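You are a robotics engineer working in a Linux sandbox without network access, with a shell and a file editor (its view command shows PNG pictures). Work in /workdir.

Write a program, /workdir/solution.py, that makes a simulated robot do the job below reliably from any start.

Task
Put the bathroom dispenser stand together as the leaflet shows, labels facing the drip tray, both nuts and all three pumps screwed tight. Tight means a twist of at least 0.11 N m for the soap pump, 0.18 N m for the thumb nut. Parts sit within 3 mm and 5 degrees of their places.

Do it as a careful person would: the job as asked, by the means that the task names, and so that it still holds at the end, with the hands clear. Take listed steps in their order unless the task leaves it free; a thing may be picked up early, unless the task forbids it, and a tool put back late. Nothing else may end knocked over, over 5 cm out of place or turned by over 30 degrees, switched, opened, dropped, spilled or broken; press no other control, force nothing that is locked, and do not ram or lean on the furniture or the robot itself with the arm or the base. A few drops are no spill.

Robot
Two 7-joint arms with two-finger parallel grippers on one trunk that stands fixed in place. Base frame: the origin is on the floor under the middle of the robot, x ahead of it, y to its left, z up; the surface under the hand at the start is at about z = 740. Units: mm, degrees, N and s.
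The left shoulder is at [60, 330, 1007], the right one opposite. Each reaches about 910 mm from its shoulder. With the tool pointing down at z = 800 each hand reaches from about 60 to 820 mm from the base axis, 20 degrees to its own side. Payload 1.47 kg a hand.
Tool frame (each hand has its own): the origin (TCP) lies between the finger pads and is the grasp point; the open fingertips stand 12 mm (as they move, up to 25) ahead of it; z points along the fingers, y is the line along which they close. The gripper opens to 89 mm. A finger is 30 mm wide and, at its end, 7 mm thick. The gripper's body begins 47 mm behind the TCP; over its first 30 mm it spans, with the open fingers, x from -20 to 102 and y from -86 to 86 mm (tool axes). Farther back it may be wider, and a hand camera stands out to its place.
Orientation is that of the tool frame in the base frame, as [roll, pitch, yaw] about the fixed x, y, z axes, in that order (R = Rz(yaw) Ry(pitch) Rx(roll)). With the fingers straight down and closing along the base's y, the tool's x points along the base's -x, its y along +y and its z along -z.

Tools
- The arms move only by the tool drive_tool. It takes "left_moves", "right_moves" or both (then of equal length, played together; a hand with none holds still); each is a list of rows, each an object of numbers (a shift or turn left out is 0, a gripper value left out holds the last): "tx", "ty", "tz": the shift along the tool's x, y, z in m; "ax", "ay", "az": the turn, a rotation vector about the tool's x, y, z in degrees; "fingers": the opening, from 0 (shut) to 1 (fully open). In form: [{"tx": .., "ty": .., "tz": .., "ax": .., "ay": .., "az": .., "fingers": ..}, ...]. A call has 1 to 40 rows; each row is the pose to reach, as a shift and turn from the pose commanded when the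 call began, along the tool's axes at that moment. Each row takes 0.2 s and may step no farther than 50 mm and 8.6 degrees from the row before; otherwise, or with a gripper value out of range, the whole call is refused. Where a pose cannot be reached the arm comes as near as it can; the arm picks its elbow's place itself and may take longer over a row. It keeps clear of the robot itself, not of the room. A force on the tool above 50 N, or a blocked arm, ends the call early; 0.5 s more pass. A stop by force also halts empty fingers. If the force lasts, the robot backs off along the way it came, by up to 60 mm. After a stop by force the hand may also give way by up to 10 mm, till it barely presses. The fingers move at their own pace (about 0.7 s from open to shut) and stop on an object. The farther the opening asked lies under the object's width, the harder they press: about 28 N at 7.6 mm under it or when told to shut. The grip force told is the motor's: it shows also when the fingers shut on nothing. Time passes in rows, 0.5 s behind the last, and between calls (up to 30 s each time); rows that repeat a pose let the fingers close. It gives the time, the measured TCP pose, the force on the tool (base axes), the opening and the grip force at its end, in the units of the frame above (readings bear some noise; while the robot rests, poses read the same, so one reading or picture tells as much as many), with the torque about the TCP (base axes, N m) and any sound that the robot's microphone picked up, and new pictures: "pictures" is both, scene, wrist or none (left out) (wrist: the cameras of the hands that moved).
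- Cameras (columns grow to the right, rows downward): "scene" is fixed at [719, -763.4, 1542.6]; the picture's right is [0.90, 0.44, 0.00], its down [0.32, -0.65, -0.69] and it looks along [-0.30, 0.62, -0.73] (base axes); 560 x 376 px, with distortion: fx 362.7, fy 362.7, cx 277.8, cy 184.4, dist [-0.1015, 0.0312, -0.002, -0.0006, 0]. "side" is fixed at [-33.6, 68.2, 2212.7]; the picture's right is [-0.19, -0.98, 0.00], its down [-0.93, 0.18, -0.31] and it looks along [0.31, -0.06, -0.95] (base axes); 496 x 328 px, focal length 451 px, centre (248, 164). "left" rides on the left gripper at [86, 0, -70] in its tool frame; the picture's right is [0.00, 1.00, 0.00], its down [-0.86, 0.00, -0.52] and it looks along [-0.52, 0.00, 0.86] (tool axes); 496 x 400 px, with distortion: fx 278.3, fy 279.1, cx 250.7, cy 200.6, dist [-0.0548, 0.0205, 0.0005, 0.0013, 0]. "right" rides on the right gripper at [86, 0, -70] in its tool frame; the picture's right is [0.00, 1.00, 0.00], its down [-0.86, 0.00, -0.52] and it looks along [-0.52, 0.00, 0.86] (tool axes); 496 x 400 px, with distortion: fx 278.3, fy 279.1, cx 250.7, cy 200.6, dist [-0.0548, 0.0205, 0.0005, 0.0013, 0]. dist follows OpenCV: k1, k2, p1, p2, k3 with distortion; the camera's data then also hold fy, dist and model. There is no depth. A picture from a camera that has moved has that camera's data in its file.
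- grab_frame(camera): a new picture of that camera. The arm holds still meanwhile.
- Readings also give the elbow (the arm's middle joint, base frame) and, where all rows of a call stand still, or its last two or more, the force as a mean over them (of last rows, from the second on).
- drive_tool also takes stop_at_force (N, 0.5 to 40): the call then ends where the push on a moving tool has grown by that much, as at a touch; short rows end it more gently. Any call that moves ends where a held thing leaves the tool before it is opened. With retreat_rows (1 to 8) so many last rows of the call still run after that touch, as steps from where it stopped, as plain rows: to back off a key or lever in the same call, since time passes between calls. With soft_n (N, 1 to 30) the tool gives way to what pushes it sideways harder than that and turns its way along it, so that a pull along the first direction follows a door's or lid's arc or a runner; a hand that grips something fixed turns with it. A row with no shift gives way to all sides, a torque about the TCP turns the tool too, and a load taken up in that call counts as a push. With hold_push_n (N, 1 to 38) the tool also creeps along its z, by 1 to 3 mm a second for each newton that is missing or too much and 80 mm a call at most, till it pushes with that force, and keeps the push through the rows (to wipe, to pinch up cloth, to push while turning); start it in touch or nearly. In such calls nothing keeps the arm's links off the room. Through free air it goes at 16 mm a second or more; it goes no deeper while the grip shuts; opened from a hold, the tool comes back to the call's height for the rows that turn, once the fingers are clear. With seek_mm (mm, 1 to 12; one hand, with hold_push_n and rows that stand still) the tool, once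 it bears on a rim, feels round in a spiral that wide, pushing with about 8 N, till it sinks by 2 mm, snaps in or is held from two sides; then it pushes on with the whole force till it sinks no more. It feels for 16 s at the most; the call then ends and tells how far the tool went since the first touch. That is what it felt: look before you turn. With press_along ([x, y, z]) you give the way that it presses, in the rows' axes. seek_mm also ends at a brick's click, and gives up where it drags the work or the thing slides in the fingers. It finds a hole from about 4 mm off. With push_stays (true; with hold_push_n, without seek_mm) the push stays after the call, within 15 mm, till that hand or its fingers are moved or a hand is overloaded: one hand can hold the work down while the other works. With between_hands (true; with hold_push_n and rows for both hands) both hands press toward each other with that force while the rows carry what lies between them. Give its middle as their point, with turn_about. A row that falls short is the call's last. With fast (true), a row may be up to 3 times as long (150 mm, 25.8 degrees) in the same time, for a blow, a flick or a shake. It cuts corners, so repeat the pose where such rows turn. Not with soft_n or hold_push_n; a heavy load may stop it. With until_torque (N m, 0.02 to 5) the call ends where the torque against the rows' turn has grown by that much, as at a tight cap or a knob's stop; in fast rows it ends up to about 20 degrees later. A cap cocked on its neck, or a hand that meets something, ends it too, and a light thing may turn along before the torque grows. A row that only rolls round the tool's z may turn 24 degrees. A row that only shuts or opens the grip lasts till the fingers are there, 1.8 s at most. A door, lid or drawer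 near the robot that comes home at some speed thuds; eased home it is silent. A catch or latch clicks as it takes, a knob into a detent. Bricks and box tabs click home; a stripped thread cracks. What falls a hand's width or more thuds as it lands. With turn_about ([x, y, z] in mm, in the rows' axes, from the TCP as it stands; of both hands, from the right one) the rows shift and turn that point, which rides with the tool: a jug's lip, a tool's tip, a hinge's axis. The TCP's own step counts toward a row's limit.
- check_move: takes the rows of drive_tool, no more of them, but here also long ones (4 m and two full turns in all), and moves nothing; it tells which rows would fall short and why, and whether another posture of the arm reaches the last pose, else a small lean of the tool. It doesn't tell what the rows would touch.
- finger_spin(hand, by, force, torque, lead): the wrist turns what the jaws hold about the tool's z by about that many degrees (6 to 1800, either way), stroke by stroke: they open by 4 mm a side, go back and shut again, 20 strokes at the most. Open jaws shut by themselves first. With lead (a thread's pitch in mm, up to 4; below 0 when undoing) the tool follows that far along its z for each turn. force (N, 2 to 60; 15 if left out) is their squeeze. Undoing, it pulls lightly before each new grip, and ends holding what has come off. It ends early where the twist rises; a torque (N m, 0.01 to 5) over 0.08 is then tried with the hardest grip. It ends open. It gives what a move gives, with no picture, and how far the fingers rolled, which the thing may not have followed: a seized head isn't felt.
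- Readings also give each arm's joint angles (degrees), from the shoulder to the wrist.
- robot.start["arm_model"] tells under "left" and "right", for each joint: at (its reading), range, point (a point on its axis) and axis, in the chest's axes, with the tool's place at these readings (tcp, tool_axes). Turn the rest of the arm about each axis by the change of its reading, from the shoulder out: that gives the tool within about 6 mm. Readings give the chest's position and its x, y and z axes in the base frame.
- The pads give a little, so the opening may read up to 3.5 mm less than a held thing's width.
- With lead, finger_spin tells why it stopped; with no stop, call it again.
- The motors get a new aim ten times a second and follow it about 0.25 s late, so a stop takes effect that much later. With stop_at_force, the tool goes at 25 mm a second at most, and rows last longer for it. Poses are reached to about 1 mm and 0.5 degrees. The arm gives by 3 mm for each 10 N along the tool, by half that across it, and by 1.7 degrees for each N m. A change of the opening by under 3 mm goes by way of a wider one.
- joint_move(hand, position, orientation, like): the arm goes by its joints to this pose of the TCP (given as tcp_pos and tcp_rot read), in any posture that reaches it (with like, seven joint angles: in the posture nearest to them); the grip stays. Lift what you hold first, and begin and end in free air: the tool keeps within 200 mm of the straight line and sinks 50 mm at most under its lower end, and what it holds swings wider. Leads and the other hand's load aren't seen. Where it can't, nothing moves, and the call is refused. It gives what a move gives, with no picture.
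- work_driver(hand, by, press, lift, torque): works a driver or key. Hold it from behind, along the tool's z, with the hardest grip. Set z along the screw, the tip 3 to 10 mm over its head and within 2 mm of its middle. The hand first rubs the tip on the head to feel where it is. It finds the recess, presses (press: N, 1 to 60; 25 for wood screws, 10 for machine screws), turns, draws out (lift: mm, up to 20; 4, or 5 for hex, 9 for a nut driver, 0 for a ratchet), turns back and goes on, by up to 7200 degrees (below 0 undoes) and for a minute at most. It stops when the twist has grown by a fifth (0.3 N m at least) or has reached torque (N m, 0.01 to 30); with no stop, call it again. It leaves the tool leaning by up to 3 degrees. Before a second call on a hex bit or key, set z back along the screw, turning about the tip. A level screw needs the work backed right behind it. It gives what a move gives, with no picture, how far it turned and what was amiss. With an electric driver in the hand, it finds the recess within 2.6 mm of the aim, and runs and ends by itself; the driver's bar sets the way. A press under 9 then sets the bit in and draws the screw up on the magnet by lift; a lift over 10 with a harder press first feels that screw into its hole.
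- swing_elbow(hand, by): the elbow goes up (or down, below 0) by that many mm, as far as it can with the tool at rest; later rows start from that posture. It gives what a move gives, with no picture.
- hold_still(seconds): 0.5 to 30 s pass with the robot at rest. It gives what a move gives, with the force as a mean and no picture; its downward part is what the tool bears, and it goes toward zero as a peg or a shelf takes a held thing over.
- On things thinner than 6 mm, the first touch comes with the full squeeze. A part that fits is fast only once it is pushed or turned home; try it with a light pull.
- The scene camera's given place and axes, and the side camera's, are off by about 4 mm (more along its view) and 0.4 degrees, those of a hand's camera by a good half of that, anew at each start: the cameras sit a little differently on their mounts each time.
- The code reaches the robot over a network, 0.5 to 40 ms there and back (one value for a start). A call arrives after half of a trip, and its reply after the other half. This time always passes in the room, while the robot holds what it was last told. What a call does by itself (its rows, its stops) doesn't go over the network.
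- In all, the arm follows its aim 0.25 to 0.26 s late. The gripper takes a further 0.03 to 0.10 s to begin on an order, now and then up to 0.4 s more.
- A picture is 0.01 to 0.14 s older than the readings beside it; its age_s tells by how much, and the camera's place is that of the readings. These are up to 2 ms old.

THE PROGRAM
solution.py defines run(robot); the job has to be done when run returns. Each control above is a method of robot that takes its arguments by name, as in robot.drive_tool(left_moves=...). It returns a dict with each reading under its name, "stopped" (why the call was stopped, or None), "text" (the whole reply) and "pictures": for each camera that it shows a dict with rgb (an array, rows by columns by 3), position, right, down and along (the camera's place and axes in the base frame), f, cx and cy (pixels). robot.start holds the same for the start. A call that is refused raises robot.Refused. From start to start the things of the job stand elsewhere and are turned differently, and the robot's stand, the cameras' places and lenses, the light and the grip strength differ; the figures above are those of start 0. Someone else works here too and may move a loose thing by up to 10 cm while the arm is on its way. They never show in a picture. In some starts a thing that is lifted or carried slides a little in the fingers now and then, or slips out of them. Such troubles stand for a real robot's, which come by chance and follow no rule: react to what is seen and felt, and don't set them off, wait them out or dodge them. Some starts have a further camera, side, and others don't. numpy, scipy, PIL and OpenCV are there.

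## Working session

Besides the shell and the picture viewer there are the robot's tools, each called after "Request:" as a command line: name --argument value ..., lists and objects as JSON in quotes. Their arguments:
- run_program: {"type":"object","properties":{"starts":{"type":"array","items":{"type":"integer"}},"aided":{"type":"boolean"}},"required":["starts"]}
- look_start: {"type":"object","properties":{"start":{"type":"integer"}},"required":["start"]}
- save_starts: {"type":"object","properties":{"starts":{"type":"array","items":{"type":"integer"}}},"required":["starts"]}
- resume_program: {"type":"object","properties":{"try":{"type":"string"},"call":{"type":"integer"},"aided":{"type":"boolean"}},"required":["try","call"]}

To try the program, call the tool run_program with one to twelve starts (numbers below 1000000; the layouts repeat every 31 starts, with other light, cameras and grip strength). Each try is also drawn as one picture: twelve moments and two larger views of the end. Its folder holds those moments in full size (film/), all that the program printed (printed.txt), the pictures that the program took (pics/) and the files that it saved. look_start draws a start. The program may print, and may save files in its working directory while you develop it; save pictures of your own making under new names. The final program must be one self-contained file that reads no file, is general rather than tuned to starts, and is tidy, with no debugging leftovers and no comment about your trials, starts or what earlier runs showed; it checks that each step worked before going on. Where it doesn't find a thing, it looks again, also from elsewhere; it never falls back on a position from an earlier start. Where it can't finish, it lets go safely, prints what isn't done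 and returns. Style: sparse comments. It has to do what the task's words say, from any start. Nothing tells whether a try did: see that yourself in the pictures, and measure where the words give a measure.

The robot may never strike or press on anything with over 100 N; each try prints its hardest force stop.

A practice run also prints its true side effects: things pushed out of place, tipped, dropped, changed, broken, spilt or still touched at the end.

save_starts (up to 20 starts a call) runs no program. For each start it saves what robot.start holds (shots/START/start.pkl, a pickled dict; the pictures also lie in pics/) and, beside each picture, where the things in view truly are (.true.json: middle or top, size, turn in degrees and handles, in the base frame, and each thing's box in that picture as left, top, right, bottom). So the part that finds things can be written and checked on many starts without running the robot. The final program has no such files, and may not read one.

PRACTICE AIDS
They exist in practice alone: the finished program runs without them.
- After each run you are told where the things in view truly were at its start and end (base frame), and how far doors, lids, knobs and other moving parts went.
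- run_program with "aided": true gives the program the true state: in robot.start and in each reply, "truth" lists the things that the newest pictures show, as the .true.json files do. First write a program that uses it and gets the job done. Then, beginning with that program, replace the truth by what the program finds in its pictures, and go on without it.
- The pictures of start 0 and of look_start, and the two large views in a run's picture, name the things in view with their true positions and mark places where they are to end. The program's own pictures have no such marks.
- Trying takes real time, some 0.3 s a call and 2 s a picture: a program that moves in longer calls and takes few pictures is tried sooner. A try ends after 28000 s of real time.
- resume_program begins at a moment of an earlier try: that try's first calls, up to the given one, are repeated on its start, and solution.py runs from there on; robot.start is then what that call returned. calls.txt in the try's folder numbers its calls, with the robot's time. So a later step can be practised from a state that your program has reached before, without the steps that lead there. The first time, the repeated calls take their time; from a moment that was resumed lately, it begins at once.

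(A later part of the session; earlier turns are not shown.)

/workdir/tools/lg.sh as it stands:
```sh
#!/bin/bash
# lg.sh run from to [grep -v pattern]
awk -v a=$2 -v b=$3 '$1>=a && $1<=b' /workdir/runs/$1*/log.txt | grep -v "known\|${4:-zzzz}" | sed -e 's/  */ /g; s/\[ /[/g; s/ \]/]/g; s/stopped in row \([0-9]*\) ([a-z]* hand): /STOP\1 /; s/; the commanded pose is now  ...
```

```bash
cd /workdir; W=200 tools/lg.sh 028_start105 398 690 "look\|confirm\|support\|evidence\|spot\| fit \|best_fit" | grep -v "> . d[0-9][0-9] " | head -170
```

```text
 398 723.6 settle_upright 0.60 thumb nut [721.5 157.1 863.3] yaw-11.8 | true [721.0, 157.0, 863.0] -29.0 0 err[0.5 0.1 0.3]
 398 723.6 in_seat True 
 398 723.6 = make_sure thumb nut [721.5 157.1 863.3] yaw-11.8 | true [721.0, 157.0, 863.0] -29.0 0 err[0.5 0.1 0.3] 
 398 723.6 = fasten cpu7
 398 723.6 fasten
 398 723.6 bring soap pump [874.9 -208.2 757.9] yaw-25.1 tilt103.1 | true [876.0, -208.0, 758.0] -23.0 102 err[-1.1 -0.2 -0.1]
 398 723.6 = plan_step soap pump [874.9 -208.2 757.9] yaw-25.1 tilt103.1 | true [876.0, -208.0, 758.0] -23.0 102 err[-1.1 -0.2 -0.1] cpu3
 398 723.6 = plan_step soap pump [874.9 -208.2 757.9] yaw-25.1 tilt103.1 | true [876.0, -208.0, 758.0] -23.0 102 err[-1.1 -0.2 -0.1] 
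 398 723.6 nudge soap pump [874.9 -208.2 757.9] yaw-25.1 tilt103.1 | true [876.0, -208.0, 758.0] -23.0 102 err[-1.1 -0.2 -0.1]
 401 746.5 > r d3 [-31.2 -18 62.4 0 0 0] {f3} @[861.6 -228.5 799.2] q[3 65 9 56 -20 31 -11] F[0.1 0.6 0.5] T[-0.04, -0.02, -0.02] w0.0 STOP3  changed by as much as was asked; the commanded pose now li
 403 752.2 > r d3 [25.5 14.7 -52.3 0 0 0] @[861.1 -287.9 850.7] q[-4 58 12 60 -18 34 -17] F[-0.3 0.4 0.2] T[0.01, 0.01, 0.0] w0.0
 403 752.2 = nudge True soap pump None cpu5
 403 752.2 hunt soap pump None
 403 752.2 inspect soap pump None 200
 404 754.6 > r d5 [-46.9 8.3 -86.7 13.9 8.5 4.2] @[787.4 -319 908.7] q[-28 41 33 89 -3 26 -36] F[-0.3 -1 -0.1] T[-0.01, 0.0, 0.01] w0.0
 407 759.2 > r d1 [0 0 0 0 0 0] @[300.3 -560.4 1145] q[-69 -28 17 113 8 94 -13] F[-0.4 0.4 0.3] T[-0.03, 0.03, -0.01] w0.0
 409 764.7 = inspect True soap pump [875.8 -209.6 758.5] yaw-19.2 tilt101.4 | true [877.0, -209.0, 758.0] -23.0 102 err[-1.2 -0.6 0.5] cpu7
 409 764.7 = hunt soap pump [875.8 -209.6 758.5] yaw-19.2 tilt101.4 | true [877.0, -209.0, 758.0] -23.0 102 err[-1.2 -0.6 0.5] cpu7
 409 764.7 = plan_step soap pump [875.8 -209.6 758.5] yaw-19.2 tilt101.4 | true [877.0, -209.0, 758.0] -23.0 102 err[-1.2 -0.6 0.5] 
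 409 764.7 nudge soap pump [875.8 -209.6 758.5] yaw-19.2 tilt101.4 | true [877.0, -209.0, 758.0] -23.0 102 err[-1.2 -0.6 0.5]
 412 791.4 > r d3 [-31.2 -18 62.4 0 0 0] {f3} @[858.5 -229.4 796.8] q[-7 68 28 56 -45 35 0] F[0.7 -0.2 0.3] T[0.05, 0.0, 0.02] w0.0 STOP3  changed by as much as was asked; the commanded pose now lies 
 414 796.8 > r d3 [25.6 14.6 -52.2 0 0 0] @[857.5 -291.4 845.1] q[-14 61 30 60 -42 37 -7] F[0.2 0.5 0] T[0.0, 0.01, 0.01] w0.0
 415 797.5 > r d1 [0 0 0 0 0 0] @[857.4 -291.3 844.8] q[-14 61 30 60 -42 37 -7] F[-0.5 -0.2 0.1] T[0.05, 0.01, 0.01] w0.0
 415 797.5 = nudge True soap pump None cpu5
 415 797.5 hunt soap pump None
 415 797.5 inspect soap pump None 200
 416 799.6 > r d6 [-22.1 -38.1 -100.3 -1.2 4.3 30] @[775.2 -268.7 913] q[-16 35 25 94 -39 23 32] F[0.3 0.5 0.1] T[0.03, 0.01, 0.0] w0.0
 417 799.6 = inspect False soap pump None cpu6
 420 810.4 > r d8 [222.6 0 134.4 0 0 0] @[663.8 -127.9 1063.1] q[-19 14 44 99 -30 45 39] F[-0.6 0.7 0.9] T[0.01, 0.0, -0.02] w0.0
 422 811.3 > r swing0 {'by': 300} @[663.4 -128.2 1061.7] q[-19 14 44 100 -30 45 39] F[0.2 -0.4 -0.3] T[-0.02, 0.01, 0.03] w0.0 right hand out of reach, approached as far as the arm can: row 1
 423 813.8 > r d8 [0 300 0 0 0 0] @[666.2 -428.5 1059.9] q[-46 6 37 108 3 36 -12] F[-0.3 0.4 0.3] T[0.0, 0.01, -0.01] w0.0
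 425 814.7 > r swing0 {'by': 300} @[666.2 -428.2 1059.8] q[-46 6 37 108 3 36 -12] F[0 0.2 -0.7] T[0.04, 0.02, 0.0] w0.0 right hand out of reach, approached as far as the arm can: row 1
 426 816.6 > r d7 [-222.5 9.9 -134.4 0 0 0] @[402.9 -438.8 1060.4] q[-46 -49 17 149 36 55 -47] F[0.1 0.1 0.1] T[0.01, -0.05, -0.03] w0.0
 428 818.8 > r d8 [-42 120 -130 -10.9 -29.8 39] @[301.8 -559.7 1151.7] q[-69 -28 18 111 8 95 -13] F[-0.1 -0.6 0.9] T[0.0, 0.02, 0.01] w0.0
 431 824.1 > l d8 [222.5 0 134.4 0 0 0] @[663.3 130 1061] q[-3 11 26 100 -23 43 35] F[0.6 0.1 -0.8] T[0.02, -0.03, -0.02] w0.3
 433 826.2 > l d8 [0 -300 0 0 0 0] @[664.2 428.8 1060.8] q[-27 5 16 108 8 37 -16] F[-0.5 -1.7 -0.3] T[-0.01, 0.05, 0.01] w0.3
 435 828.2 > l d7 [-222.5 -10 -134.4 0 0 0] @[403.4 440.9 1062.5] q[-29 -46 4 150 21 50 -36] F[-0.1 0.1 -0.7] T[0.02, 0.0, -0.01] w0.3
 436 828.2 inspect soap pump [877.8 -210.8 758.4] yaw-26.6 tilt103.6 | true [879.0, -210.0, 758.0] -23.0 102 err[-1.2 -0.8 0.4] 60
 441 851.8 = inspect True soap pump [877.2 -210.8 760.8] yaw-30.1 tilt104.1 | true [879.0, -210.0, 758.0] -23.0 102 err[-1.8 -0.8 2.8] cpu6
 441 851.8 = hunt soap pump [877.2 -210.8 760.8] yaw-30.1 tilt104.1 | true [879.0, -210.0, 758.0] -23.0 102 err[-1.8 -0.8 2.8] cpu22
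 441 851.8 = plan_step soap pump [877.2 -210.8 760.8] yaw-30.1 tilt104.1 | true [879.0, -210.0, 758.0] -23.0 102 err[-1.8 -0.8 2.8] 
 441 851.8 nudge soap pump [877.2 -210.8 760.8] yaw-30.1 tilt104.1 | true [879.0, -210.0, 758.0] -23.0 102 err[-1.8 -0.8 2.8]
 442 865.3 > r d5 [38.8 11.2 83.2 -14.2 -8 -4.4] @[865.8 -229.7 868.3] q[0 60 14 54 -24 38 -11] F[-0.1 0 0.5] T[-0.01, 0.02, 0.03] w0.0
 443 868.9 > r d3 [-31.2 -18 62.4 0 0 0] {f3} @[864.9 -228.8 799.7] q[1 66 12 54 -25 32 -9] F[-0.4 0.3 1.1] T[0.01, 0.05, -0.01] w0.0 STOP3  changed by as much as was asked; the commanded pose now lie
 445 873.9 > r d3 [25.9 14.9 -52 0 0 0] @[864.9 -288.8 838.7] q[-5 61 15 58 -23 33 -16] F[0 -0.5 0.4] T[0.01, 0.03, 0.01] w0.0
 445 873.9 = nudge True soap pump None cpu5
 445 873.9 hunt soap pump None
 445 873.9 inspect soap pump None 200
 446 875.6 > r d5 [-40 14 -104.5 14 8 4.5] @[787.6 -321.8 914.5] q[-31 42 37 88 -7 27 -32] F[0.1 0.3 0.7] T[-0.01, -0.01, -0.01] w0.0
 448 876.9 > r swing0 {'by': 300} @[788 -321.3 914.3] q[-13 37 14 87 21 29 -50] F[0.5 0.4 0.8] T[0.03, 0.03, -0.02] w0.0 right hand out of reach, approached as far as the arm can: row 1
 451 886.1 = inspect True soap pump [877.5 -208.6 758.5] yaw-16.5 tilt101.1 | true [879.0, -208.0, 758.0] -21.0 102 err[-1.5 -0.6 0.5] cpu8
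 451 886.1 = hunt soap pump [877.5 -208.6 758.5] yaw-16.5 tilt101.1 | true [879.0, -208.0, 758.0] -21.0 102 err[-1.5 -0.6 0.5] cpu8
 451 886.1 = plan_step soap pump [877.5 -208.6 758.5] yaw-16.5 tilt101.1 | true [879.0, -208.0, 758.0] -21.0 102 err[-1.5 -0.6 0.5] 
 451 886.1 nudge soap pump [877.5 -208.6 758.5] yaw-16.5 tilt101.1 | true [879.0, -208.0, 758.0] -21.0 102 err[-1.5 -0.6 0.5]
 454 913.8 > r d3 [-49.2 13.2 50.9 0 0 0] {f3} @[865.1 -237.6 801.1] q[-8 67 18 57 33 30 -60] F[0.3 0.2 0.7] T[-0.02, -0.02, 0.03] w0.0 STOP3  changed by as much as was asked; the commanded pose now l
 456 922.4 > r d3 [41 -10.5 -42.5 0 0 0] @[865.1 -107.2 857] q[6 65 13 52 29 29 -44] F[0.4 -0.5 -0.7] T[0.04, 0.0, 0.01] w0.0
 456 922.4 = nudge True soap pump None cpu6
 456 922.4 hunt soap pump None
 456 922.4 inspect soap pump None 200
 457 924.0 > r d4 [-20.6 -34.2 -85.6 -10.6 -9.4 -3] @[790 -129.2 909.8] q[15 41 0 82 21 26 -32] F[-0.6 0.2 1.1] T[-0.02, 0.04, -0.02] w0.0
 460 929.2 > r d1 [0 0 0 0 0 0] @[297.3 -559.3 1143.7] q[-13 -29 -21 113 -10 95 8] F[-0.5 -0.7 0.6] T[-0.01, -0.02, 0.02] w0.0
 462 936.0 > l d1 [0 0 0 0 0 0] @[783.2 79.7 927.3] q[0 44 18 79 56 33 -92] F[0.3 0 0.7] T[-0.02, -0.02, -0.01] w0.3
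 464 946.8 > l d5 [35.9 59.2 149.7 0.1 -0.2 -0.1] @[802.1 -72.4 868] q[18 66 15 52 46 27 -77] F[0.4 0.1 0.8] T[-0.02, 0.02, -0.02] w0.3
 468 956.5 = inspect True soap pump [878 -204.7 754.1] yaw5.2 tilt92.5 | true [879.0, -204.0, 752.0] 11.0 90 err[-1 -0.7 2.1] cpu14
 468 956.5 = hunt soap pump [878 -204.7 754.1] yaw5.2 tilt92.5 | true [879.0, -204.0, 752.0] 11.0 90 err[-1 -0.7 2.1] cpu14
 468 956.5 = plan_step soap pump [878 -204.7 754.1] yaw5.2 tilt92.5 | true [879.0, -204.0, 752.0] 11.0 90 err[-1 -0.7 2.1] 
 468 956.5 nudge soap pump [878 -204.7 754.1] yaw5.2 tilt92.5 | true [879.0, -204.0, 752.0] 11.0 90 err[-1 -0.7 2.1]
 469 968.1 > r d5 [38.8 12.1 87.1 -14.2 -7.9 -4.4] @[866.8 -224.6 863.7] q[18 62 -20 53 18 38 -28] F[0.3 -0.3 -0.1] T[0.03, -0.01, 0.01] w0.0
 470 971.7 > r d3 [-31.2 -18 62.4 0 0 0] {f3} @[867.1 -223.4 797.9] q[17 68 -18 52 18 32 -28] F[0.6 -0.6 1] T[-0.01, -0.01, 0.02] w0.0 STOP3  changed by as much as was asked; the commanded pose now li
 472 976.5 > r d3 [26 14.4 -52.1 0 0 0] @[866.3 -282.4 852.5] q[12 60 -16 57 18 34 -34] F[0.5 0.3 -0.6] T[-0.01, 0.01, -0.02] w0.0
 472 976.5 = nudge True soap pump None cpu4
 472 976.5 hunt soap pump None
 472 976.5 inspect soap pump None 200
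 473 978.3 > r d5 [-50.3 8.5 -84.6 13.9 8 3.8] @[789.8 -316.3 906.3] q[-2 37 1 86 33 31 -57] F[0.6 0.8 -0.6] T[-0.01, -0.03, -0.03] w0.0
 476 982.8 > r d1 [0 0 0 0 0 0] @[299.3 -563.3 1147.3] q[-23 -27 -15 112 -7 94 3] F[0.2 -0.2 0.4] T[0.02, 0.0, -0.01] w0.0
 478 988.2 = inspect True soap pump [878.7 -209.5 758.3] yaw-15.8 tilt101.2 | true [880.0, -209.0, 758.0] -19.0 102 err[-1.3 -0.5 0.3] cpu7
 478 988.2 = hunt soap pump [878.7 -209.5 758.3] yaw-15.8 tilt101.2 | true [880.0, -209.0, 758.0] -19.0 102 err[-1.3 -0.5 0.3] cpu7
 478 988.2 = plan_step soap pump [878.7 -209.5 758.3] yaw-15.8 tilt101.2 | true [880.0, -209.0, 758.0] -19.0 102 err[-1.3 -0.5 0.3] 
 478 988.2 nudge soap pump [878.7 -209.5 758.3] yaw-15.8 tilt101.2 | true [880.0, -209.0, 758.0] -19.0 102 err[-1.3 -0.5 0.3]
 481 1014.1 > r d3 [-50.9 0 50.9 0 0 0] {f3} @[863.8 -229 801.6] q[10 61 -6 72 -19 3 28] F[-0.2 1.1 0.4] T[0.02, 0.0, 0.02] w0.0 STOP3  changed by as much as was asked; the commanded pose now lies on 
 483 1022.7 > r d3 [41.9 -0.4 -42.9 0 0 0] @[913.3 -350 855.2] q[-8 67 11 52 -17 17 8] F[0.3 0.1 1.2] T[-0.03, -0.03, 0.01] w0.0
 483 1022.7 = nudge True soap pump None cpu5
 483 1022.7 hunt soap pump None
 483 1022.7 inspect soap pump None 200
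 484 1024.4 > r d4 [-23.8 -19.7 -100 0 -10.2 -0.5] @[826.4 -330.6 909] q[-10 42 12 81 -17 23 10] F[0.2 0.1 -0.2] T[0.02, 0.0, -0.02] w0.0
 485 1024.4 = inspect False soap pump None cpu4
 487 1032.7 > r d1 [0 0 0 0 0 0] @[397.3 -131.4 1052.1] q[12 -40 22 146 -4 45 35] F[-0.3 0 0.3] T[0.0, -0.01, 0.0] w0.0
 489 1034.9 > r d8 [230.7 -0.9 132.1 0 -0.5 0.2] @[666.2 -130.3 1062.6] q[0 11 24 100 -23 43 34] F[-0.2 0 0.7] T[-0.02, 0.01, 0.01] w0.0
 491 1037.1 > r d8 [0 300 0 0 0 0] @[665.9 -429.7 1063.1] q[-24 5 14 107 7 37 -16] F[-0.2 0.7 0.2] T[-0.04, -0.01, 0.03] w0.0
 493 1039.1 > r d7 [-222.5 9.9 -134.4 0 0 0] @[406.9 -440.2 1061.7] q[-26 -46 2 150 19 48 -34] F[-0.3 -0.3 -0.3] T[0.06, 0.01, -0.02] w0.0
 495 1041.2 > r d8 [-42 120 -130 -10.9 -29.8 39] @[302.8 -561.8 1150.1] q[-45 -25 1 111 0 94 -4] F[0.5 1 0.6] T[-0.01, -0.03, -0.01] w0.0
 497 1044.9 > l d1 [0 0 0 0 0 0] @[401.1 130.3 1056.1] q[9 -40 25 145 -1 46 32] F[-0.1 0 -0.4] T[0.02, 0.0, 0.0] w0.3
 499 1047.1 > l d8 [226.9 -0.7 131.3 0 0.1 -0.2] @[663.3 129.3 1062.1] q[-4 11 27 100 -24 43 36] F[0.2 -0.8 -0.9] T[-0.01, -0.01, 0.02] w0.3
 501 1049.3 > l d8 [0 -300 0 0 0 0] @[663.1 430.5 1061.9] q[-28 5 17 108 7 37 -15] F[0.3 -0.7 0.2] T[0.0, 0.04, 0.02] w0.3
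 503 1051.2 > l d7 [-222.5 -10 -134.4 0 0 0] @[402.5 440.8 1061] q[-30 -47 5 150 22 50 -36] F[-0.7 0.7 0.3] T[-0.01, -0.04, 0.03] w0.3
 504 1051.2 inspect soap pump [901.8 -253.4 758.9] yaw-18.1 tilt103.7 | true [903.0, -253.0, 758.0] -14.0 102 err[-1.2 -0.4 0.9] 60
 505 1060.5 > l d8 [-42 -120 -129.9 10.9 -29.8 -39] @[300.3 561.1 1151.8] q[-51 -26 5 111 2 94 -6] F[-0.2 -0.9 -0.1] T[0.02, 0.05, -0.03] w0.3
 510 1074.0 = inspect True soap pump [901.3 -253.6 760.9] yaw-24.9 tilt104.6 | true [903.0, -253.0, 758.0] -14.0 102 err[-1.7 -0.6 2.9] cpu5
 510 1074.0 = hunt soap pump [901.3 -253.6 760.9] yaw-24.9 tilt104.6 | true [903.0, -253.0, 758.0] -14.0 102 err[-1.7 -0.6 2.9] cpu17
 510 1074.0 = plan_step soap pump [901.3 -253.6 760.9] yaw-24.9 tilt104.6 | true [903.0, -253.0, 758.0] -14.0 102 err[-1.7 -0.6 2.9] 
 510 1074.0 nudge soap pump [901.3 -253.6 760.9] yaw-24.9 tilt104.6 | true [903.0, -253.0, 758.0] -14.0 102 err[-1.7 -0.6 2.9]
 513 1097.5 > r d3 [-50.9 0 50.9 0 0 0] {f3} @[890.2 -274.7 801] q[-1 67 5 61 -30 8 27] F[-0.3 -0.3 0.4] T[0.01, 0.0, 0.0] w0.0 STOP3  changed by as much as was asked; the commanded pose now lies on t
 515 1103.1 > r d3 [42.1 0.3 -42.7 0 0 0] @[889.4 -334.4 855.7] q[-10 60 12 66 -29 11 18] F[-0.1 0.1 0.5] T[0.02, -0.03, -0.03] w0.0
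 515 1103.1 = nudge True soap pump None cpu4
 515 1103.1 !! bring the soap pump cannot be taken
 515 1103.1 !! fasten the soap pump cannot be taken
 515 1103.1 recover
 515 1103.1 review
 515 1103.1 measure_stand
 517 1108.8 > r d1 [0 0 0 0 0 0] @[488.6 187.1 889.7] q[63 32 -7 96 -49 40 93] F[0.1 0.4 0.3] T[0.02, -0.01, -0.03] w0.0
 522 1118.4 > r d1 [0 0 0 0 0 0] @[296 -561 1152.2] q[-16 -28 -19 111 -9 96 6] F[0.1 0.2 -0.2] T[0.01, -0.03, -0.04] w0.0
 525 1123.2 > l swing0 {'by': 300} @[596.5 185 936.8] q[5 19 12 98 -4 64 18] F[-0.3 -0.5 -0.2] T[0.02, 0.01, 0.0] w0.3 left hand out of reach, approached as far as the arm can: row 1
 527 1126.6 = measure_stand 
 527 1126.6 settle_upright 0.63 drip tray [584.1 156.6 759.5] yaw156.9 | true [584.0, 158.0, 760.0] 157.0 0 err[0.1 -1.4 -0.5]
 527 1126.6 in_seat True 
 527 1126.6 = review cpu3
 527 1126.6 hunt soap pump None
 527 1126.6 inspect soap pump None 200
 529 1133.4 = inspect False soap pump None cpu5
 533 1149.9 > r d8 [222.6 0 134.4 0 0 0] @[663.8 -129 1059.3] q[-1 11 24 100 -22 42 34] F[-1.1 0.5 0.2] T[-0.04, 0.01, 0.02] w0.0
 535 1152.0 > r d8 [0 300 0 0 0 0] @[663.7 -429 1058.5] q[-24 5 14 108 8 37 -15] F[0.1 -0.4 -0.3] T[-0.02, 0.02, 0.01] w0.0
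 537 1154.0 > r d7 [-222.5 9.9 -134.4 0 0 0] @[406.2 -438.7 1057.9] q[-27 -46 3 150 20 48 -34] F[0.3 -0.5 -1.9] T[0.01, 0.0, 0.0] w0.0
 539 1156.2 > r d8 [-42 120 -130 -10.9 -29.8 39] @[301.1 -559.3 1149.4] q[-46 -25 2 111 1 94 -5] F[0.3 -0.7 -0.4] T[0.03, 0.02, -0.02] w0.0
 542 1161.5 > l d8 [222.5 0 134.4 0 0 0] @[663.4 129.6 1063.2] q[-5 11 28 100 -24 43 36] F[0.8 -0.6 0.2] T[0.0, -0.03, 0.0] w0.3
 544 1163.7 > l d8 [0 -300 0 0 0 0] @[663.6 430 1065.3] q[-28 4 18 108 7 37 -15] F[-0.2 0.4 -0.5] T[0.02, -0.01, 0.0] w0.3
 545 1164.4 > l d1 [0 0 0 0 0 0] @[663.7 430 1065] q[-28 4 18 108 6 37 -15] F[-0.4 0 0.5] T[0.02, 0.05, 0.01] w0.3
 547 1166.6 > l d7 [-224.9 -8.8 -131.9 -0.3 -0.3 -0.5] @[402.2 436.5 1060.2] q[-31 -47 6 151 23 50 -36] F[0.3 -0.2 -0.5] T[0.0, 0.0, -0.02] w0.3
 548 1166.6 inspect soap pump [906.7 -272.4 758.2] yaw-4.6 tilt100.8 | true [908.0, -271.0, 760.0] -24.0 102 err[-1.3 -1.4 -1.8] 60
 549 1177.2 > l d8 [-42 -120 -129.9 10.9 -29.8 -39] @[299.7 559.5 1149.8] q[-51 -26 5 111 2 94 -6] F[0.3 0.3 -0.3] T[0.03, 0.02, -0.05] w0.3
 551 1181.8 > r d1 [0 0 0 0 0 0] @[820.3 -320 910.2] q[-16 45 20 76 10 33 -42] F[0.2 1.2 -0.6] T[-0.03, 0.0, 0.02] w0.0
 552 1181.8 = inspect False soap pump None cpu5
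 556 1195.2 = hunt soap pump [905.6 -272.1 759.5] yaw-5.8 tilt103.1 | true [908.0, -271.0, 760.0] -24.0 102 err[-2.4 -1.1 -0.5] cpu22
 556 1195.2 = recover cpu24
 556 1195.2 draw_stand_near
 556 1195.2 = draw_stand_near 
 556 1195.2 install drip tray [583.9 156.5 759.7] yaw156.5 | true [584.0, 158.0, 760.0] 157.0 0 err[-0.1 -1.5 -0.3]
 556 1195.2 = install drip tray [583.9 156.5 759.7] yaw156.5 | true [584.0, 158.0, 760.0] 157.0 0 err[-0.1 -1.5 -0.3] 
 556 1195.2 install shampoo [540.7 233.2 810.5] yaw-22.9 | true [541.0, 234.0, 810.0] -23.0 0 err[-0.3 -0.8 0.5]
 556 1195.2 = install shampoo [540.7 233.2 810.5] yaw-22.9 | true [541.0, 234.0, 810.0] -23.0 0 err[-0.3 -0.8 0.5] 
 556 1195.2 install conditioner [605.8 204.2 810.5] yaw-23.1 | true [606.0, 205.0, 810.0] -23.0 0 err[-0.2 -0.8 0.5]
 556 1195.2 = install conditioner [605.8 204.2 810.5] yaw-23.1 | true [606.0, 205.0, 810.0] -23.0 0 err[-0.2 -0.8 0.5] 
 556 1195.2 install body wash [670.4 178.3 810.5] yaw-23.5 | true [670.0, 179.0, 810.0] -23.0 0 err[0.4 -0.7 0.5]
 556 1195.2 = install body wash [670.4 178.3 810.5] yaw-23.5 | true [670.0, 179.0, 810.0] -23.0 0 err[0.4 -0.7 0.5] 
 556 1195.2 install lock bar [604.7 206.3 851] yaw-22.8 | true [604.0, 206.0, 851.0] 157.0 0 err[0.7 0.3 0]
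 556 1195.2 = install lock bar [604.7 206.3 851] yaw-22.8 | true [604.0, 206.0, 851.0] 157.0 0 err[0.7 0.3 0] 
 556 1195.2 fasten
 556 1195.2 = fasten 
 556 1195.2 fasten
 556 1195.2 = fasten 
 556 1195.2 fasten
 556 1195.2 bring soap pump [677.2 -320.7 769.9] yaw64.7 tilt102.0 | true [676.0, -322.0, 771.0] 63.0 102 err[1.2 1.3 -1.1]
 556 1195.2 = plan_step soap pump [677.2 -320.7 769.9] yaw64.7 tilt102.0 | true [676.0, -322.0, 771.0] 63.0 102 err[1.2 1.3 -1.1] 
 557 1198.7 > r swing0 {'by': 300} @[710.9 -301.6 882.1] q[-27 34 22 98 53 44 -108] F[0.5 0.6 0.3] T[0.0, 0.0, 0.0] w0.0 right hand out of reach, approached as far as the arm can: row 1
 559 1202.9 take soap pump [676.7 -321.7 770.5] yaw63.2 tilt101.8 | true [676.0, -322.0, 771.0] 63.0 102 err[0.7 0.3 -0.5] pick(right w31.6 at[4.3 -16 75] z[-0.3 1 0] lift[0 0 45])
 560 1207.7 > r d3 [-0.4 -0.5 69.5 1 0.3 1.4] {f6} @[654.6 -304.9 777.1] q[0 35 6 103 -25 38 -127] F[0.5 0.2 -0.3] T[0.01, 0.01, 0.01] w45.5
 561 1208.4 > r d1 [-0.9 -0.3 4.7 0 0 0] {f6} @[656.9 -305.9 771.9] q[0 36 5 103 -25 38 -127] F[0.8 0.8 0.1] T[0.04, 0.01, 0.01] w45.5
 562 1209.2 > r d1 [0.3 -0.9 -0.6 0 0 0] {f6} @[655.1 -306.3 772] q[0 36 5 103 -25 38 -126] F[0.3 -0.1 -0.1] T[0.03, -0.01, -0.03] w45.5
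 563 1210.3 > r d1 [0 0 0 0 0 0] @[655.1 -306.3 772] q[0 36 5 103 -25 38 -126] F[-0.4 -0.9 -0.3] T[0.01, -0.04, -0.04] w31.5
 564 1212.6 > r d2 [-9.2 -5.1 -43.7 0 0 0] {f14} @[655.1 -306.8 817.4] q[-1 31 7 103 -23 43 -129] F[0.5 -0.5 -0.5] T[0.02, -0.03, 0.0] w31.5
 564 1212.6 = take soap pump [676.7 -322.2 815.9] yaw63.1 tilt101.8 | true [676.0, -322.0, 771.0] 63.0 102 err[0.7 -0.2 44.9] 
 564 1212.6 put soap pump [676.7 -322.2 815.9] yaw63.1 tilt101.8 | true [676.0, -322.0, 771.0] 63.0 102 err[0.7 -0.2 44.9] grasp([4.3 -16 75] z[-0.26, 0.97, -0.0]) place([540.7 233.2 800.6] base=shamp
 566 1217.5 = in_hand True soap pump [538.9 224.2 952.4] yaw-7.5 tilt4.0 | true [539.0, 224.0, 952.0] -7.0 4 err[-0.1 0.2 0.4] [0 0 2.7] 
 566 1217.5 = check_stand 
 567 1219.8 > r d1 [-0.4 0.2 2.3 0 -3.9 0] @[542.5 220.4 977.3] q[3 50 46 88 80 45 -131] F[-0.7 0 -0.4] T[-0.03, 0.01, -0.01] w31.5
 567 1219.8 lower place([540.7 233.2 800.6] base=shampoo) False
 568 1221.4 > r d2 [-27.9 0 1.9 0 0 0] {f6} @[543.2 220.2 949] q[3 53 45 87 80 45 -134] F[0.1 0.3 -0.3] T[-0.01, -0.01, 0.0] w31.5
 569 1222.2 > r d1 [0.5 -0.6 -0.6 0 0 0] {f6} @[543.2 220.1 948.8] q[3 53 45 87 80 45 -134] F[0.4 0.1 -0.2] T[0.0, 0.0, 0.01] w31.5
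 570 1222.9 > r d1 [0.6 -0.6 -0.6 0 0 0] {f6} @[541.3 218.7 949.2] q[3 53 45 88 80 45 -134] F[-1 0.4 -0.9] T[0.02, -0.02, -0.07] w31.5
 571 1223.6 > r d1 [0.4 0.8 0.2 0 0 0] {f6} @[542.6 219.6 949.9] q[3 53 45 88 80 45 -134] F[0.9 0.2 -1.2] T[0.01, -0.04, -0.03] w31.5
 572 1226.7 > r d3 [-64.3 0.5 5.2 0 0 0] {f6} @[542 220.7 886.3] q[4 60 44 85 79 45 -139] F[0.9 -0.1 -0.4] T[0.0, -0.01, 0.01] w31.5
```

```bash
cd /workdir; grep "known" runs/028_start105/log.txt | cut -c1-170; cat tools/top.py | head -30; ls shots/12 shots/12/pics
```

```text
  32   84.7  known leaflet [1011.5  375.   840.9] yaw-86.7 tilt60.6 | true [972.0, 374.0, 873.0] -88.0 0 err[ 39.5   1.  -32.1]
  32   84.7  known pump holder [ 776.9 -188.4  779. ] yaw104.9 tilt0.0 | true [777.0, -188.0, 779.0] -75.0 0 err[-0.1 -0.4  0. ]
  32   84.7  known bar rest [726.2 433.5 747. ] yaw87.8 tilt0.0 | true [726.0, 430.0, 747.0] -92.0 0 err[0.2 3.5 0. ]
  32   84.7  known stand [691.4  91.9 803. ] yaw-31.2 tilt0.0 | true [691.0, 92.0, 803.0] -31.0 0 err[ 0.4 -0.1  0. ]
  32   84.7  known lock bar [726.5 429.1 757. ] yaw87.8 tilt0.0 | true [726.0, 430.0, 757.0] -92.0 0 err[ 0.5 -0.9  0. ]
  32   84.7  known drip tray [ 616.  -201.4  747.8] yaw71.3 tilt0.0 | true [616.0, -201.0, 748.0] 71.0 0 err[-0.  -0.4 -0.2]
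  32   84.7  known shampoo [795.  267.2 798.5] yaw-17.6 tilt0.0 | true [795.0, 267.0, 798.0] 162.0 0 err[0.  0.2 0.5]
  32   84.7  known conditioner [638.1 443.5 798.5] yaw8.5 tilt0.0 | true [638.0, 444.0, 798.0] -82.0 0 err[ 0.1 -0.5  0.5]
  32   84.7  known body wash [614.2 299.5 798.5] yaw44.2 tilt0.0 | true [614.0, 300.0, 798.0] -136.0 0 err[ 0.2 -0.5  0.5]
  32   84.7  known soap pump [ 677.2 -320.7  769.9] yaw64.7 tilt102.0 | true [677.0, -321.0, 771.0] 65.0 102 err[ 0.2  0.3 -1.1]
  32   84.7  known soap pump [ 874.9 -208.2  757.9] yaw-25.1 tilt103.1 | true [876.0, -208.0, 758.0] -23.0 102 err[-1.1 -0.2 -0.1]
  32   84.7  known soap pump [ 738.3 -346.7  758.9] yaw-157.3 tilt102.1 | true [738.0, -347.0, 758.0] -155.0 102 err[0.3 0.3 0.9]
  32   84.7  known thumb nut [653.1 -69.2 748.7] yaw-0.0 tilt0.0 | true [653.0, -69.0, 749.0] -7.0 0 err[ 0.1 -0.2 -0.3]
  32   84.7  known thumb nut [463.8  55.6 748.7] yaw-0.0 tilt0.0 | true [463.0, 56.0, 749.0] -55.0 0 err[ 0.8 -0.4 -0.3]
# top view of mock layouts
import sys; ARGS=sys.argv[1:]; sys.argv=sys.argv[:1]
exec(open('/workdir/tools/mock.py').read())
def mk(n):
    R=Robot(); j=Job(R); setup(j,n%31,np.random.default_rng(n))
    for t in j.things: t.pose=t.truth
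    if j.bar.pose[2,3]>TABLE+5: j.rest.pose=j.bar.pose@shift(z=TABLE-j.bar.pose[2,3])
    j.area=np.transpose([f(np.vstack([t.corners for t in j.known(j.leaflet)])[:,:2],0) for f in (np.min,np.max)])
    return j
def top(j,extra=(),label=''):
    im=np.full((420,700,3),255,np.uint8); S=.6
    px=lambda p:np.c_[350-p[:,1]*S,(1000-p[:,0])*S].astype(np.int32)
    for a in j.arms: cv2.circle(im,tuple(px(a.chain.shoulder[None])[0].tolist()),int(688*S),(200,200,255),1)
    for t in list(j.known())+list(extra):
        for s in t.solids: cv2.polylines(im,[cv2.convexHull(px(apply(t.pose,s.corners)))],True,(0,0,255) if t in extra else (0,0,0) if t.loose else (200,100,0),1)
    cv2.rectangle(im,*[tuple(p.tolist()) for p in px(j.area.T)],(0,200,0),1); cv2.putText(im,label,(5,20),0,.7,(0,0,0),2)
    return im
if __name__=='__main__' and ARGS:
    ims=[]
    for n in map(int,ARGS):
        j=mk(n); ims.append(top(j,label=str(n))); print(n,j.stand.pose[:3,3],yaw_of(j.stand.pose),spare_reach(j.arms,j.stand.pose),j.area.tolist())
    montage(ims,2,'/workdir/view/top.png')
shots/12:
pics
start.pkl

shots/12/pics:
000_left.json
000_left.png
000_left.true.json
000_right.json
000_right.png
000_right.true.json
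000_scene.json
000_scene.png
000_scene.true.json
000_side.json
000_side.png
000_side.true.json
```

```bash
cd /workdir; export OMP_NUM_THREADS=1 OPENBLAS_NUM_THREADS=1; cat tools/mock.py; timeout 200 python3 tools/top.py 12 2 8 10 20 25
```

```text
# kinematic mock: perception replaced by truth; usage: mock.py layouts...
exec(open('/workdir/tools/dev.py').read())
exec([l for l in open('/workdir/src/x_lab.py') if l.startswith('ARM_MODEL')][0])
import re,traceback,warnings; warnings.simplefilter('ignore')
VERB=os.environ.get('V')
def layout(n):
    T={}
    for f in glob.glob(f'/workdir/shots/{n}/pics/*.true.json'):
        for t in json.load(open(f))['things']: T[(t['name'],tuple(t['centre']))]=t
    for d in glob.glob(f'/workdir/runs/018_start{n}'):
        for t in truths(d):
            if t['name'] in('leaflet','pump holder'): T[(t['name'],tuple(t['centre']))]=t
    return list(T.values())
class Refused(Exception): pass
class FakeView:
    def __init__(s,p,m,tool,*a): s.eye=apply(tool,CAMERA[:3,3])
    def sees(s,p,b): return np.ones(len(p),bool)
class Robot:
    Refused=Refused
    def __init__(s):
        s.st={'chest axes':np.eye(3),'chest position':[0,0,1007],'arm_model':ARM_MODEL,'stopped':None,'pictures':{'left':0,'right':0}}
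        s.t=0;s.calls=0;s.pics=0;s.ch={};s.P={};s.turned=0;s.worst=(99,)
        for h in('left','right'):
            s.ch[h]=Chain(ARM_MODEL[h],shift(z=1007)); s.set(h,np.array(ARM_MODEL[h]['at'])); s.st[h+'_grip_width']=89; s.st[h+'_ft_force']=[0,0,0]; s.st[h+'_torque']=[0,0,.3]
        s.start=dict(s.st)
    def set(s,h,q,P=None):
        P=s.ch[h].forward(q[None])[0] if P is None else P; s.P[h]=P
        s.st.update({h+'_tcp_pos':P[:3,3].copy(),h+'_tcp_rot':Rotation.from_matrix(P[:3,:3]).as_euler('xyz',degrees=True),h+'_joint angles':q})
    def grab_frame(s,camera): s.pics+=1; s.t+=.3; return dict(s.st)
    def joint_move(s,hand,position,orientation,like): s.set(hand,np.array(like)); s.t+=4; return dict(s.st)
    def drive_tool(s,left_moves=None,right_moves=None,**o):
        h='left' if left_moves else 'right'; P0=prev=s.P[h]; s.calls+=1; s.t+=.5; s.st['stopped']=None
        for r in left_moves or right_moves:
            P=P0@shift(r['tx']*1e3,r['ty']*1e3,r['tz']*1e3)@turn(r['ax'],r['ay'],r['az']); d=inverse(prev)@P; a=rotation_between(np.eye(4),d)
            if norm(d[:3,3])>50 or norm(a)>(24 if norm(a[:2])+norm(d[:3,3])<1e-6 else 8.6): raise RuntimeError(f'row too long {d[:3,3]} {a}')
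            q=s.ch[h].solve(P,s.st[h+'_joint angles'],spare=0)[0]
            if np.isnan(q[0]) or np.abs(q-s.st[h+'_joint angles']).max()>30: print('   IK jump',q.round(),s.st[h+'_joint angles'].round()); q=s.st[h+'_joint angles'] if np.isnan(q[0]) else q
            s.t+=max(.2,norm(d[:3,3])/25*('stop_at_force' in o)); s.set(h,q,P); prev=P
            w=r['fingers']*89; w=max(w,s.width) if w==0 and s.st[h+'_grip_width']>0 and (len(left_moves or right_moves)==1 or s.shut) else w
            if abs(w-s.st[h+'_grip_width'])>1: s.t+=.8
            s.shut=r['fingers']==0 and w>0; s.st[h+'_grip_width']=w
            if o.get('stop_at_force')==6 and s.shut and s.lowering and r is (left_moves or right_moves)[-1] and len(left_moves or right_moves)>1 and norm(d[:3,3])<4.1: s.st['stopped']='touch'
            if 'until_torque' in o and 'hold_push_n' in o:
                s.turned+=a[2]
                if s.turned>s.need: s.st['stopped']='tight'; break
        return dict(s.st)
    width=0;shut=False;lowering=True
View=FakeView
fit=best_fit=settle=support=in_seat=lambda *a,**k:.8
calibrate=lambda *a,**k:None
Cell.check_stand=lambda *a:None
spout_turns=lambda *a:[]
Job.in_hand=lambda *a:True
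def find_label(b,k):
    b.label_found=any(unit(v.eye-b.middle)@-b.pose[:3,1]>.3 for v in b.views) or len(b.views)>15; return -b.pose[None,:3,1]
def search(thing,*a,**k):
    thing.pose=thing.truth if thing.pose is None else thing.pose; return 0 if thing.pose is None else .8
search_fallen=search; Cell.spot.__defaults__=(search,1.0)
_lose=Thing.lose
def lose(t,where=None):
    if t.pose is not None: t.truth=t.pose if where is None else shift(*(where-t.middle))@t.pose
    _lose(t,where)
Thing.lose=lose
def wrap(cls,name,before):
    f=getattr(cls,name)
    def g(self,*a,**k): before(self,*a); return f(self,*a,**k)
    setattr(cls,name,g)
LOG=[]
def on_take(j,t,p): R.width=p.grasp.width; LOG.append(f"{t.name.split()[-1][:4]}:{p.arm.side[0]}{angle_between(-(t.pose@p.grasp.pose)[:3,2],UP):.0f}"+('' if p.grasp.cost<2.5 else f'w{p.grasp.width:.0f}')+('' if p.lift[2]==45 else 'x'))
def on_put(j,t,g,p): LOG[-1]+=('' if p.target.base else '*')+(f">{angle_between(-(p.target.poses[p.index]@g.pose)[:3,2],UP):.0f}" if isinstance(t,Pump) else '')
def on_screw(j,p,th): R.width=th.width; R.turned=0; R.need=715 if th.lift else 2300
wrap(Job,'aim_spout',lambda j,p: setattr(R,'width',31.6)); wrap(Job,'nudge',lambda j,t: LOG.append('nudge:'+t.name.split()[-1])); wrap(Job,'take',on_take); wrap(Job,'put',on_put); wrap(Job,'screw',on_screw)
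def setup(job,n,rng):
    T=layout(n); by=lambda nm:[t for t in T if t['name'].startswith(nm)]
    for t in job.things: t.truth=None
    for t,nm in [(job.stand,'dispenser'),(job.tray,'drip'),(job.bar,'lock'),(job.holder,'pump holder')]+[(b,b.name) for b in job.bottles]:
        if by(nm): t.truth=tpose(by(nm)[0])
    for b in job.bottles:
        if b.truth is None: b.truth=upright(560,330,10)
    for t,u in zip(job.nuts,by('thumb')): t.truth=tpose(u)
    u=by('leaflet'); job.leaflet.truth=(upright(*u[0]['centre'][:2],u[0]['yaw']) if u else upright(max(t['centre'][0] for t in T if t['centre'][1]>50)+210,300,-90))@shift(y=-94)@Leaflet.rests[0]
    done=[]
    for t in job.things:
        if t.truth is not None: c=copy.copy(t); c.pose=t.truth; done.append(c)
    for t,u in zip(job.pumps,by('soap')):
        c=[]
        for yaw in rng.permutation(36)*10:
            for roll in (78,-78):
                P=turn(z=yaw)@turn(x=u['tilt'])@turn(z=roll); P[:3,3]=u['centre']-P[:3,:3]@t.bounds.mid
                g=gaps(apply(P,t.skin(5)),0,done,table=0).min(); c.append((min(g,0)-(0 if u['centre'][2]<761 or g<3 else 1),P))
        t.truth=max(c,key=lambda x:x[0])[1]; c=copy.copy(t); c.pose=t.truth; done.append(c)
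    if n==12:
        P=np.array([[0.332,-0.928,0.167,856.075],[-0.14,-0.224,-0.964,-162.712],[0.933,0.297,-0.205,771.671]]); max(job.pumps,key=lambda p:p.truth[0,3]).truth=frame(aimed(P[:3,2],P[:3,0]),P[:3,3])
_init=Job.__init__
for n in map(int,sys.argv[1:]):
    R=Robot(); LOG.clear(); J=[]
    def init(self,r): _init(self,r); setup(self,n%31,np.random.default_rng(n)); J.append(self)
    Job.__init__=init; t0=time.time()
    _pd=globals().get('_pd') or plan_drag
    def plan_drag(*a):
        p=_pd(*a); LOG.append('drag?' if p is None else f"drag{p[2][:2].astype(int).tolist()}{len(p[4])}{p[0].side[0]}{angle_between(-p[1][:3,2],UP):.0f}x{(inverse(p[3][0])@p[1])[0,3]:.0f}".replace(' ','')); return p
    try: run(R)
    except Exception: traceback.print_exc(limit=-3)
    print(n,f'cpu{time.time()-t0:.0f} t{R.t:.0f} c{R.calls} p{R.pics}',' '.join(LOG),flush=True)
12 [691.52  92.86 740.  ] -31.0 -118.4743223021544 [[450.1974992108413, 905.2741985434232], [-387.68772439537474, 569.5778062200209]]
2 [610.   -46.05 740.  ] -93.0 31.477758342888364 [[261.00336719649874, 748.9821839518095], [-520.3305778147464, 393.05534963321486]]
8 [710.63 -14.93 740.  ] 158.0 -114.5250026806167 [[366.96888634902393, 862.888863392943], [-406.3782353967817, 488.12321684504985]]
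10 [656.02 -61.   740.  ] -179.0 -80.15833016853503 [[286.42531102381525, 798.9557074726955], [-681.108627770099, 446.31027304420314]]
20 [487.59 -77.81 740.  ] -144.0 59.97977648727294 [[307.1878191755378, 752.9683326533777], [-540.6370293804669, 461.8909862282702]]
25 [497.03 -10.26 740.  ] 105.00000000000001 162.9417401978751 [[380.92862530699625, 736.0], [-539.5993760577414, 447.2945709246378]]
```

View /workdir/runs/028_start105/film.png

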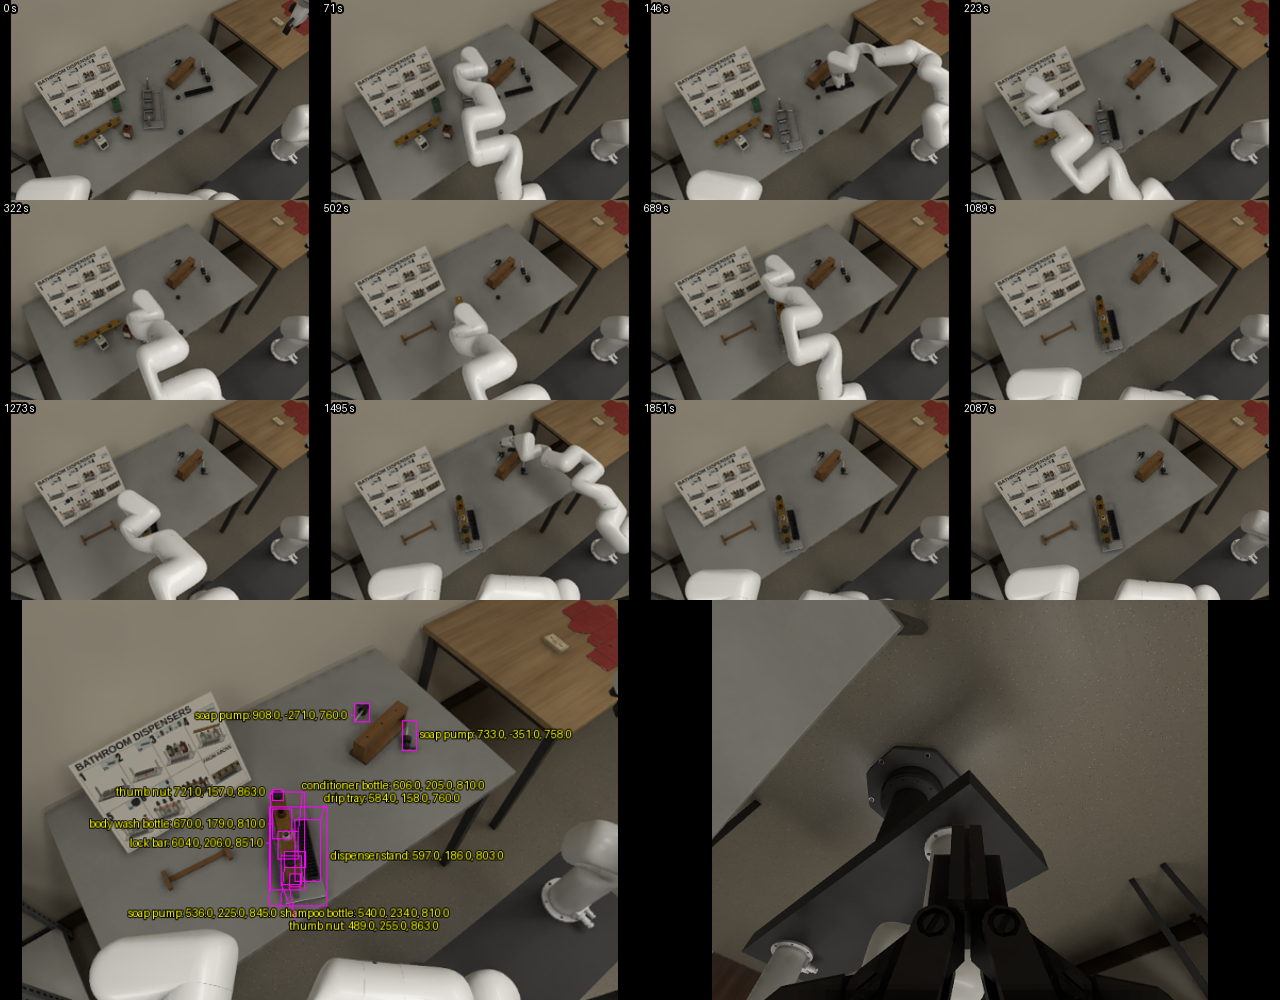

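```bash
cd /workdir; for r in 112 121 94; do echo == $r; grep -A14 "  nudge " runs/028_start$r/log.txt | grep "nudge\|> \|= hunt\|= insp" | sed -e 's/  */ /g' | cut -c1-250; grep "= hunt" runs/028_start$r/log.txt | sed -e 's/  */ /g' | cut -c1-200; done; grep "^ 402 \|^ 413 \|^ 482 " runs/028_start105/log.txt | sed -e 's/  */ /g' | cut -c1-300
```

```text
== 112
 179 341.8 nudge lock bar [782.5 326.8 757. ] yaw91.5 tilt0.0 | true [782.0, 327.0, 757.0] -88.0 0 err[ 0.5 -0.2 0. ]
 180 348.3 > l drive17 [153.9 19.2 279.9 -28.1 -52.5 20.4] @[778.6 330.2 849.6] q[-6 50 5 66 8 54 23] F[0.5 0.8 0.2] T[-0.03, -0.04, -0.01] w0.1
 181 351.8 > l drive3 [ -4.8 -18. 69.5 0. 0. 0. ] {'stop_at_force': 3} @[777.1 329.6 785.5] q[-6 55 5 68 9 47 21] F[0.3 0.2 1. ] T[-0.03, 0.02, 0.03] w0.1 stopped in row 3 (left hand): the force on the tool changed by as much as was asked; the comman
 182 358.9 > l drive33 [ -32.3 -121.4 -33.5 0. 0. 0. ] {'hold_push_n': 4, 'press_along': [-0.0697564737441253, -0.24808409109883126, 0.9662237412289413]} @[686.3 421. 785.5] q[-17 39 7 96 13 37 8] F[ 1.2 -0.7 2.6] T[-0.05, 0.03, -0.01] w0.1
 183 360.1 > l drive3 [ 4.3 15.1 -57.9 0. 0. 0. ] @[683.5 422.5 842. ] q[-17 33 7 96 13 44 10] F[-0.4 0.1 0.8] T[-0.04, 0.02, -0.02] w0.1
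 184 360.9 > l drive1 [0. 0. 0. 0. 0. 0.] @[683.6 422.2 841.9] q[-17 33 7 96 13 44 10] F[-0.5 -0.1 0.5] T[0.0, -0.02, -0.01] w0.1
 184 360.9 = nudge True lock bar None 
 185 363.1 > l drive7 [ 2.3 25.7 -96.2 11.9 -3.7 30.3] @[681.2 418. 942.8] q[-13 29 7 83 -3 64 -6] F[ 0.8 -0.4 -0.4] T[0.0, -0.01, 0.04] w0.1
 187 366.6 > l drive14 [ 9.8 53.3 8.3 9.2 -15.7 89.9] @[692.6 364.6 935. ] q[ -9 36 16 75 -26 74 -78] F[-0.6 -0.3 -1. ] T[-0.03, 0.02, -0.02] w0.1
 189 369.1 > l drive9 [-129.4 50.6 60.1 4.9 48.8 -30.6] @[642.5 504.9 912.6] q[-49 31 26 94 25 58 -99] F[ 0. -0.5 -0.7] T[0.01, -0.01, 0.02] w0.1
 196 390.4 = hunt lock bar [695.6 415.2 757. ] yaw91.1 tilt0.0 | true [696.0, 415.0, 757.0] -89.0 0 err[-0.4 0.2 0. ] cpu27
 616 1012.8 = hunt soap pump [ 650.1 -241.2 760.5] yaw-52.7 tilt101.9 | true [649.0, -240.0, 758.0] -50.0 102 err[ 1.1 -1.2 2.5] cpu10
 729 1212.4 = hunt soap pump [ 513.1 -123.6 758.9] yaw153.4 tilt102.1 | true [514.0, -125.0, 758.0] 154.0 102 err[-0.9 1.4 0.9] cpu21
== 121
 132 257.0 nudge thumb nut [745.8 21.6 748.7] yaw0.0 tilt0.0 | true [746.0, 21.0, 749.0] -73.0 0 err[-0.2 0.6 -0.3]
 133 261.1 > l swing0 {'by': 300} @[556.5 -54.1 920.7] q[ 76 33 -29 97 -48 55 112] F[ 1. 0.6 -0.1] T[-0.03, -0.01, -0.03] w0.0 left hand out of reach, approached as far as the arm can: row 1
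 134 264.6 > l drive13 [ 57.6 24. 206.2 -13.3 -49.9 -6.8] @[742.6 24.7 846. ] q[24 55 -2 58 10 54 48] F[-0.1 0.5 -1.3] T[-0.01, 0.0, 0.0] w0.0
 135 268.2 > l drive3 [ -4.8 -18. 69.5 0. 0. 0. ] {'stop_at_force': 3} @[742.5 24.4 783. ] q[24 60 -2 60 10 47 47] F[ 1.1 -0.3 0.8] T[-0.01, 0.02, 0.0] w0.0 stopped in row 3 (left hand): the force on the tool changed by as much as was asked; the comm
 136 269.5 > l drive4 [10.4 5.7 2.1 0. 0. 0. ] {'hold_push_n': 4, 'press_along': [-0.06104853953485688, -0.24991299487574598, 0.9663418498714087]} @[754.2 24.3 783.2] q[23 64 -2 53 10 50 47] F[-2. 0.5 3.8] T[-0.04, 0.07, -0.01] w0.0
 137 270.8 > l drive3 [ 3.7 15.1 -58. 0. 0. 0. ] @[754.7 24.3 840.3] q[23 60 -2 51 9 56 48] F[-0.2 -0.6 0.6] T[0.04, -0.02, -0.01] w0.0
 137 270.8 = nudge True thumb nut None 
 138 273.1 > l drive7 [-109.1 36.9 -126.9 14.2 30.4 4.1] @[654.9 -38.3 965.3] q[ 56 40 -23 72 -21 59 78] F[ 0.1 -0.1 0. ] T[-0.04, 0.02, 0.0] w0.0
 140 277.0 > l drive16 [ 74.3 -53.3 102. 14.6 -39. -91.2] @[730.8 67.2 922.1] q[ 29 47 -18 62 26 63 128] F[0.5 0.5 0. ] T[-0.02, -0.03, -0.02] w0.0
 141 277.0 = inspect True thumb nut [758.3 21.1 748.7] yaw-0.0 tilt0.0 | true [759.0, 20.0, 749.0] -73.0 0 err[-0.7 1.1 -0.3] cpu10
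 141 277.0 = hunt thumb nut [758.3 21.1 748.7] yaw-0.0 tilt0.0 | true [759.0, 20.0, 749.0] -73.0 0 err[-0.7 1.1 -0.3] cpu10
== 94
 134 290.9 = hunt drip tray [ 538.4 -176.1 747.8] yaw90.0 tilt0.0 | true [539.0, -177.0, 748.0] -90.0 0 err[-0.6 0.9 -0.2] cpu35
 207 442.7 = hunt shampoo [678. 454. 760.6] yaw113.7 tilt90.6 | true [678.0, 454.0, 762.0] -99.0 90 err[ 0. 0. -1.4] cpu21
 433 808.1 = hunt soap pump [ 518.8 -111.5 758.8] yaw-21.8 tilt103.3 | true [519.0, -111.0, 758.0] -24.0 102 err[-0.2 -0.5 0.8] cpu12
 402 750.3 > r drive16 [-30.2 51.9 -0. 0. 0. 0. ] {'hold_push_n': 4, 'press_along': [-0.4289351334031459, -0.2489929515410149, 0.8683416156187146]} @[ 861.6 -287.9 794.8] q[ -3 64 11 59 -19 29 -16] F[-0.3 2.3 5. ] T[0.09, 0.25, -0.09] w0.0
 413 795.0 > r drive15 [-30. 52. -0. 0. 0. 0.] {'hold_push_n': 4, 'press_along': [-0.4289351334031459, -0.24747703105012975, 0.8687748675203713]} @[ 859.2 -289.3 790.2] q[-13 67 29 58 -44 33 -6] F[0.7 2.4 5.9] T[0.06, 0.3, -0.1] w0.0
 482 1021.2 > r drive33 [ 36.3 119.9 34.8 0. 0. 0. ] {'hold_push_n': 4, 'press_along': [-0.703394702810504, 0.0062028168409782, 0.7107724088070386]} @[ 914. -349.2 797.7] q[ -7 75 10 47 -18 14 8] F[-1. 1.2 3.2] T[-0.02, 0.32, -0.11] w0.0
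```

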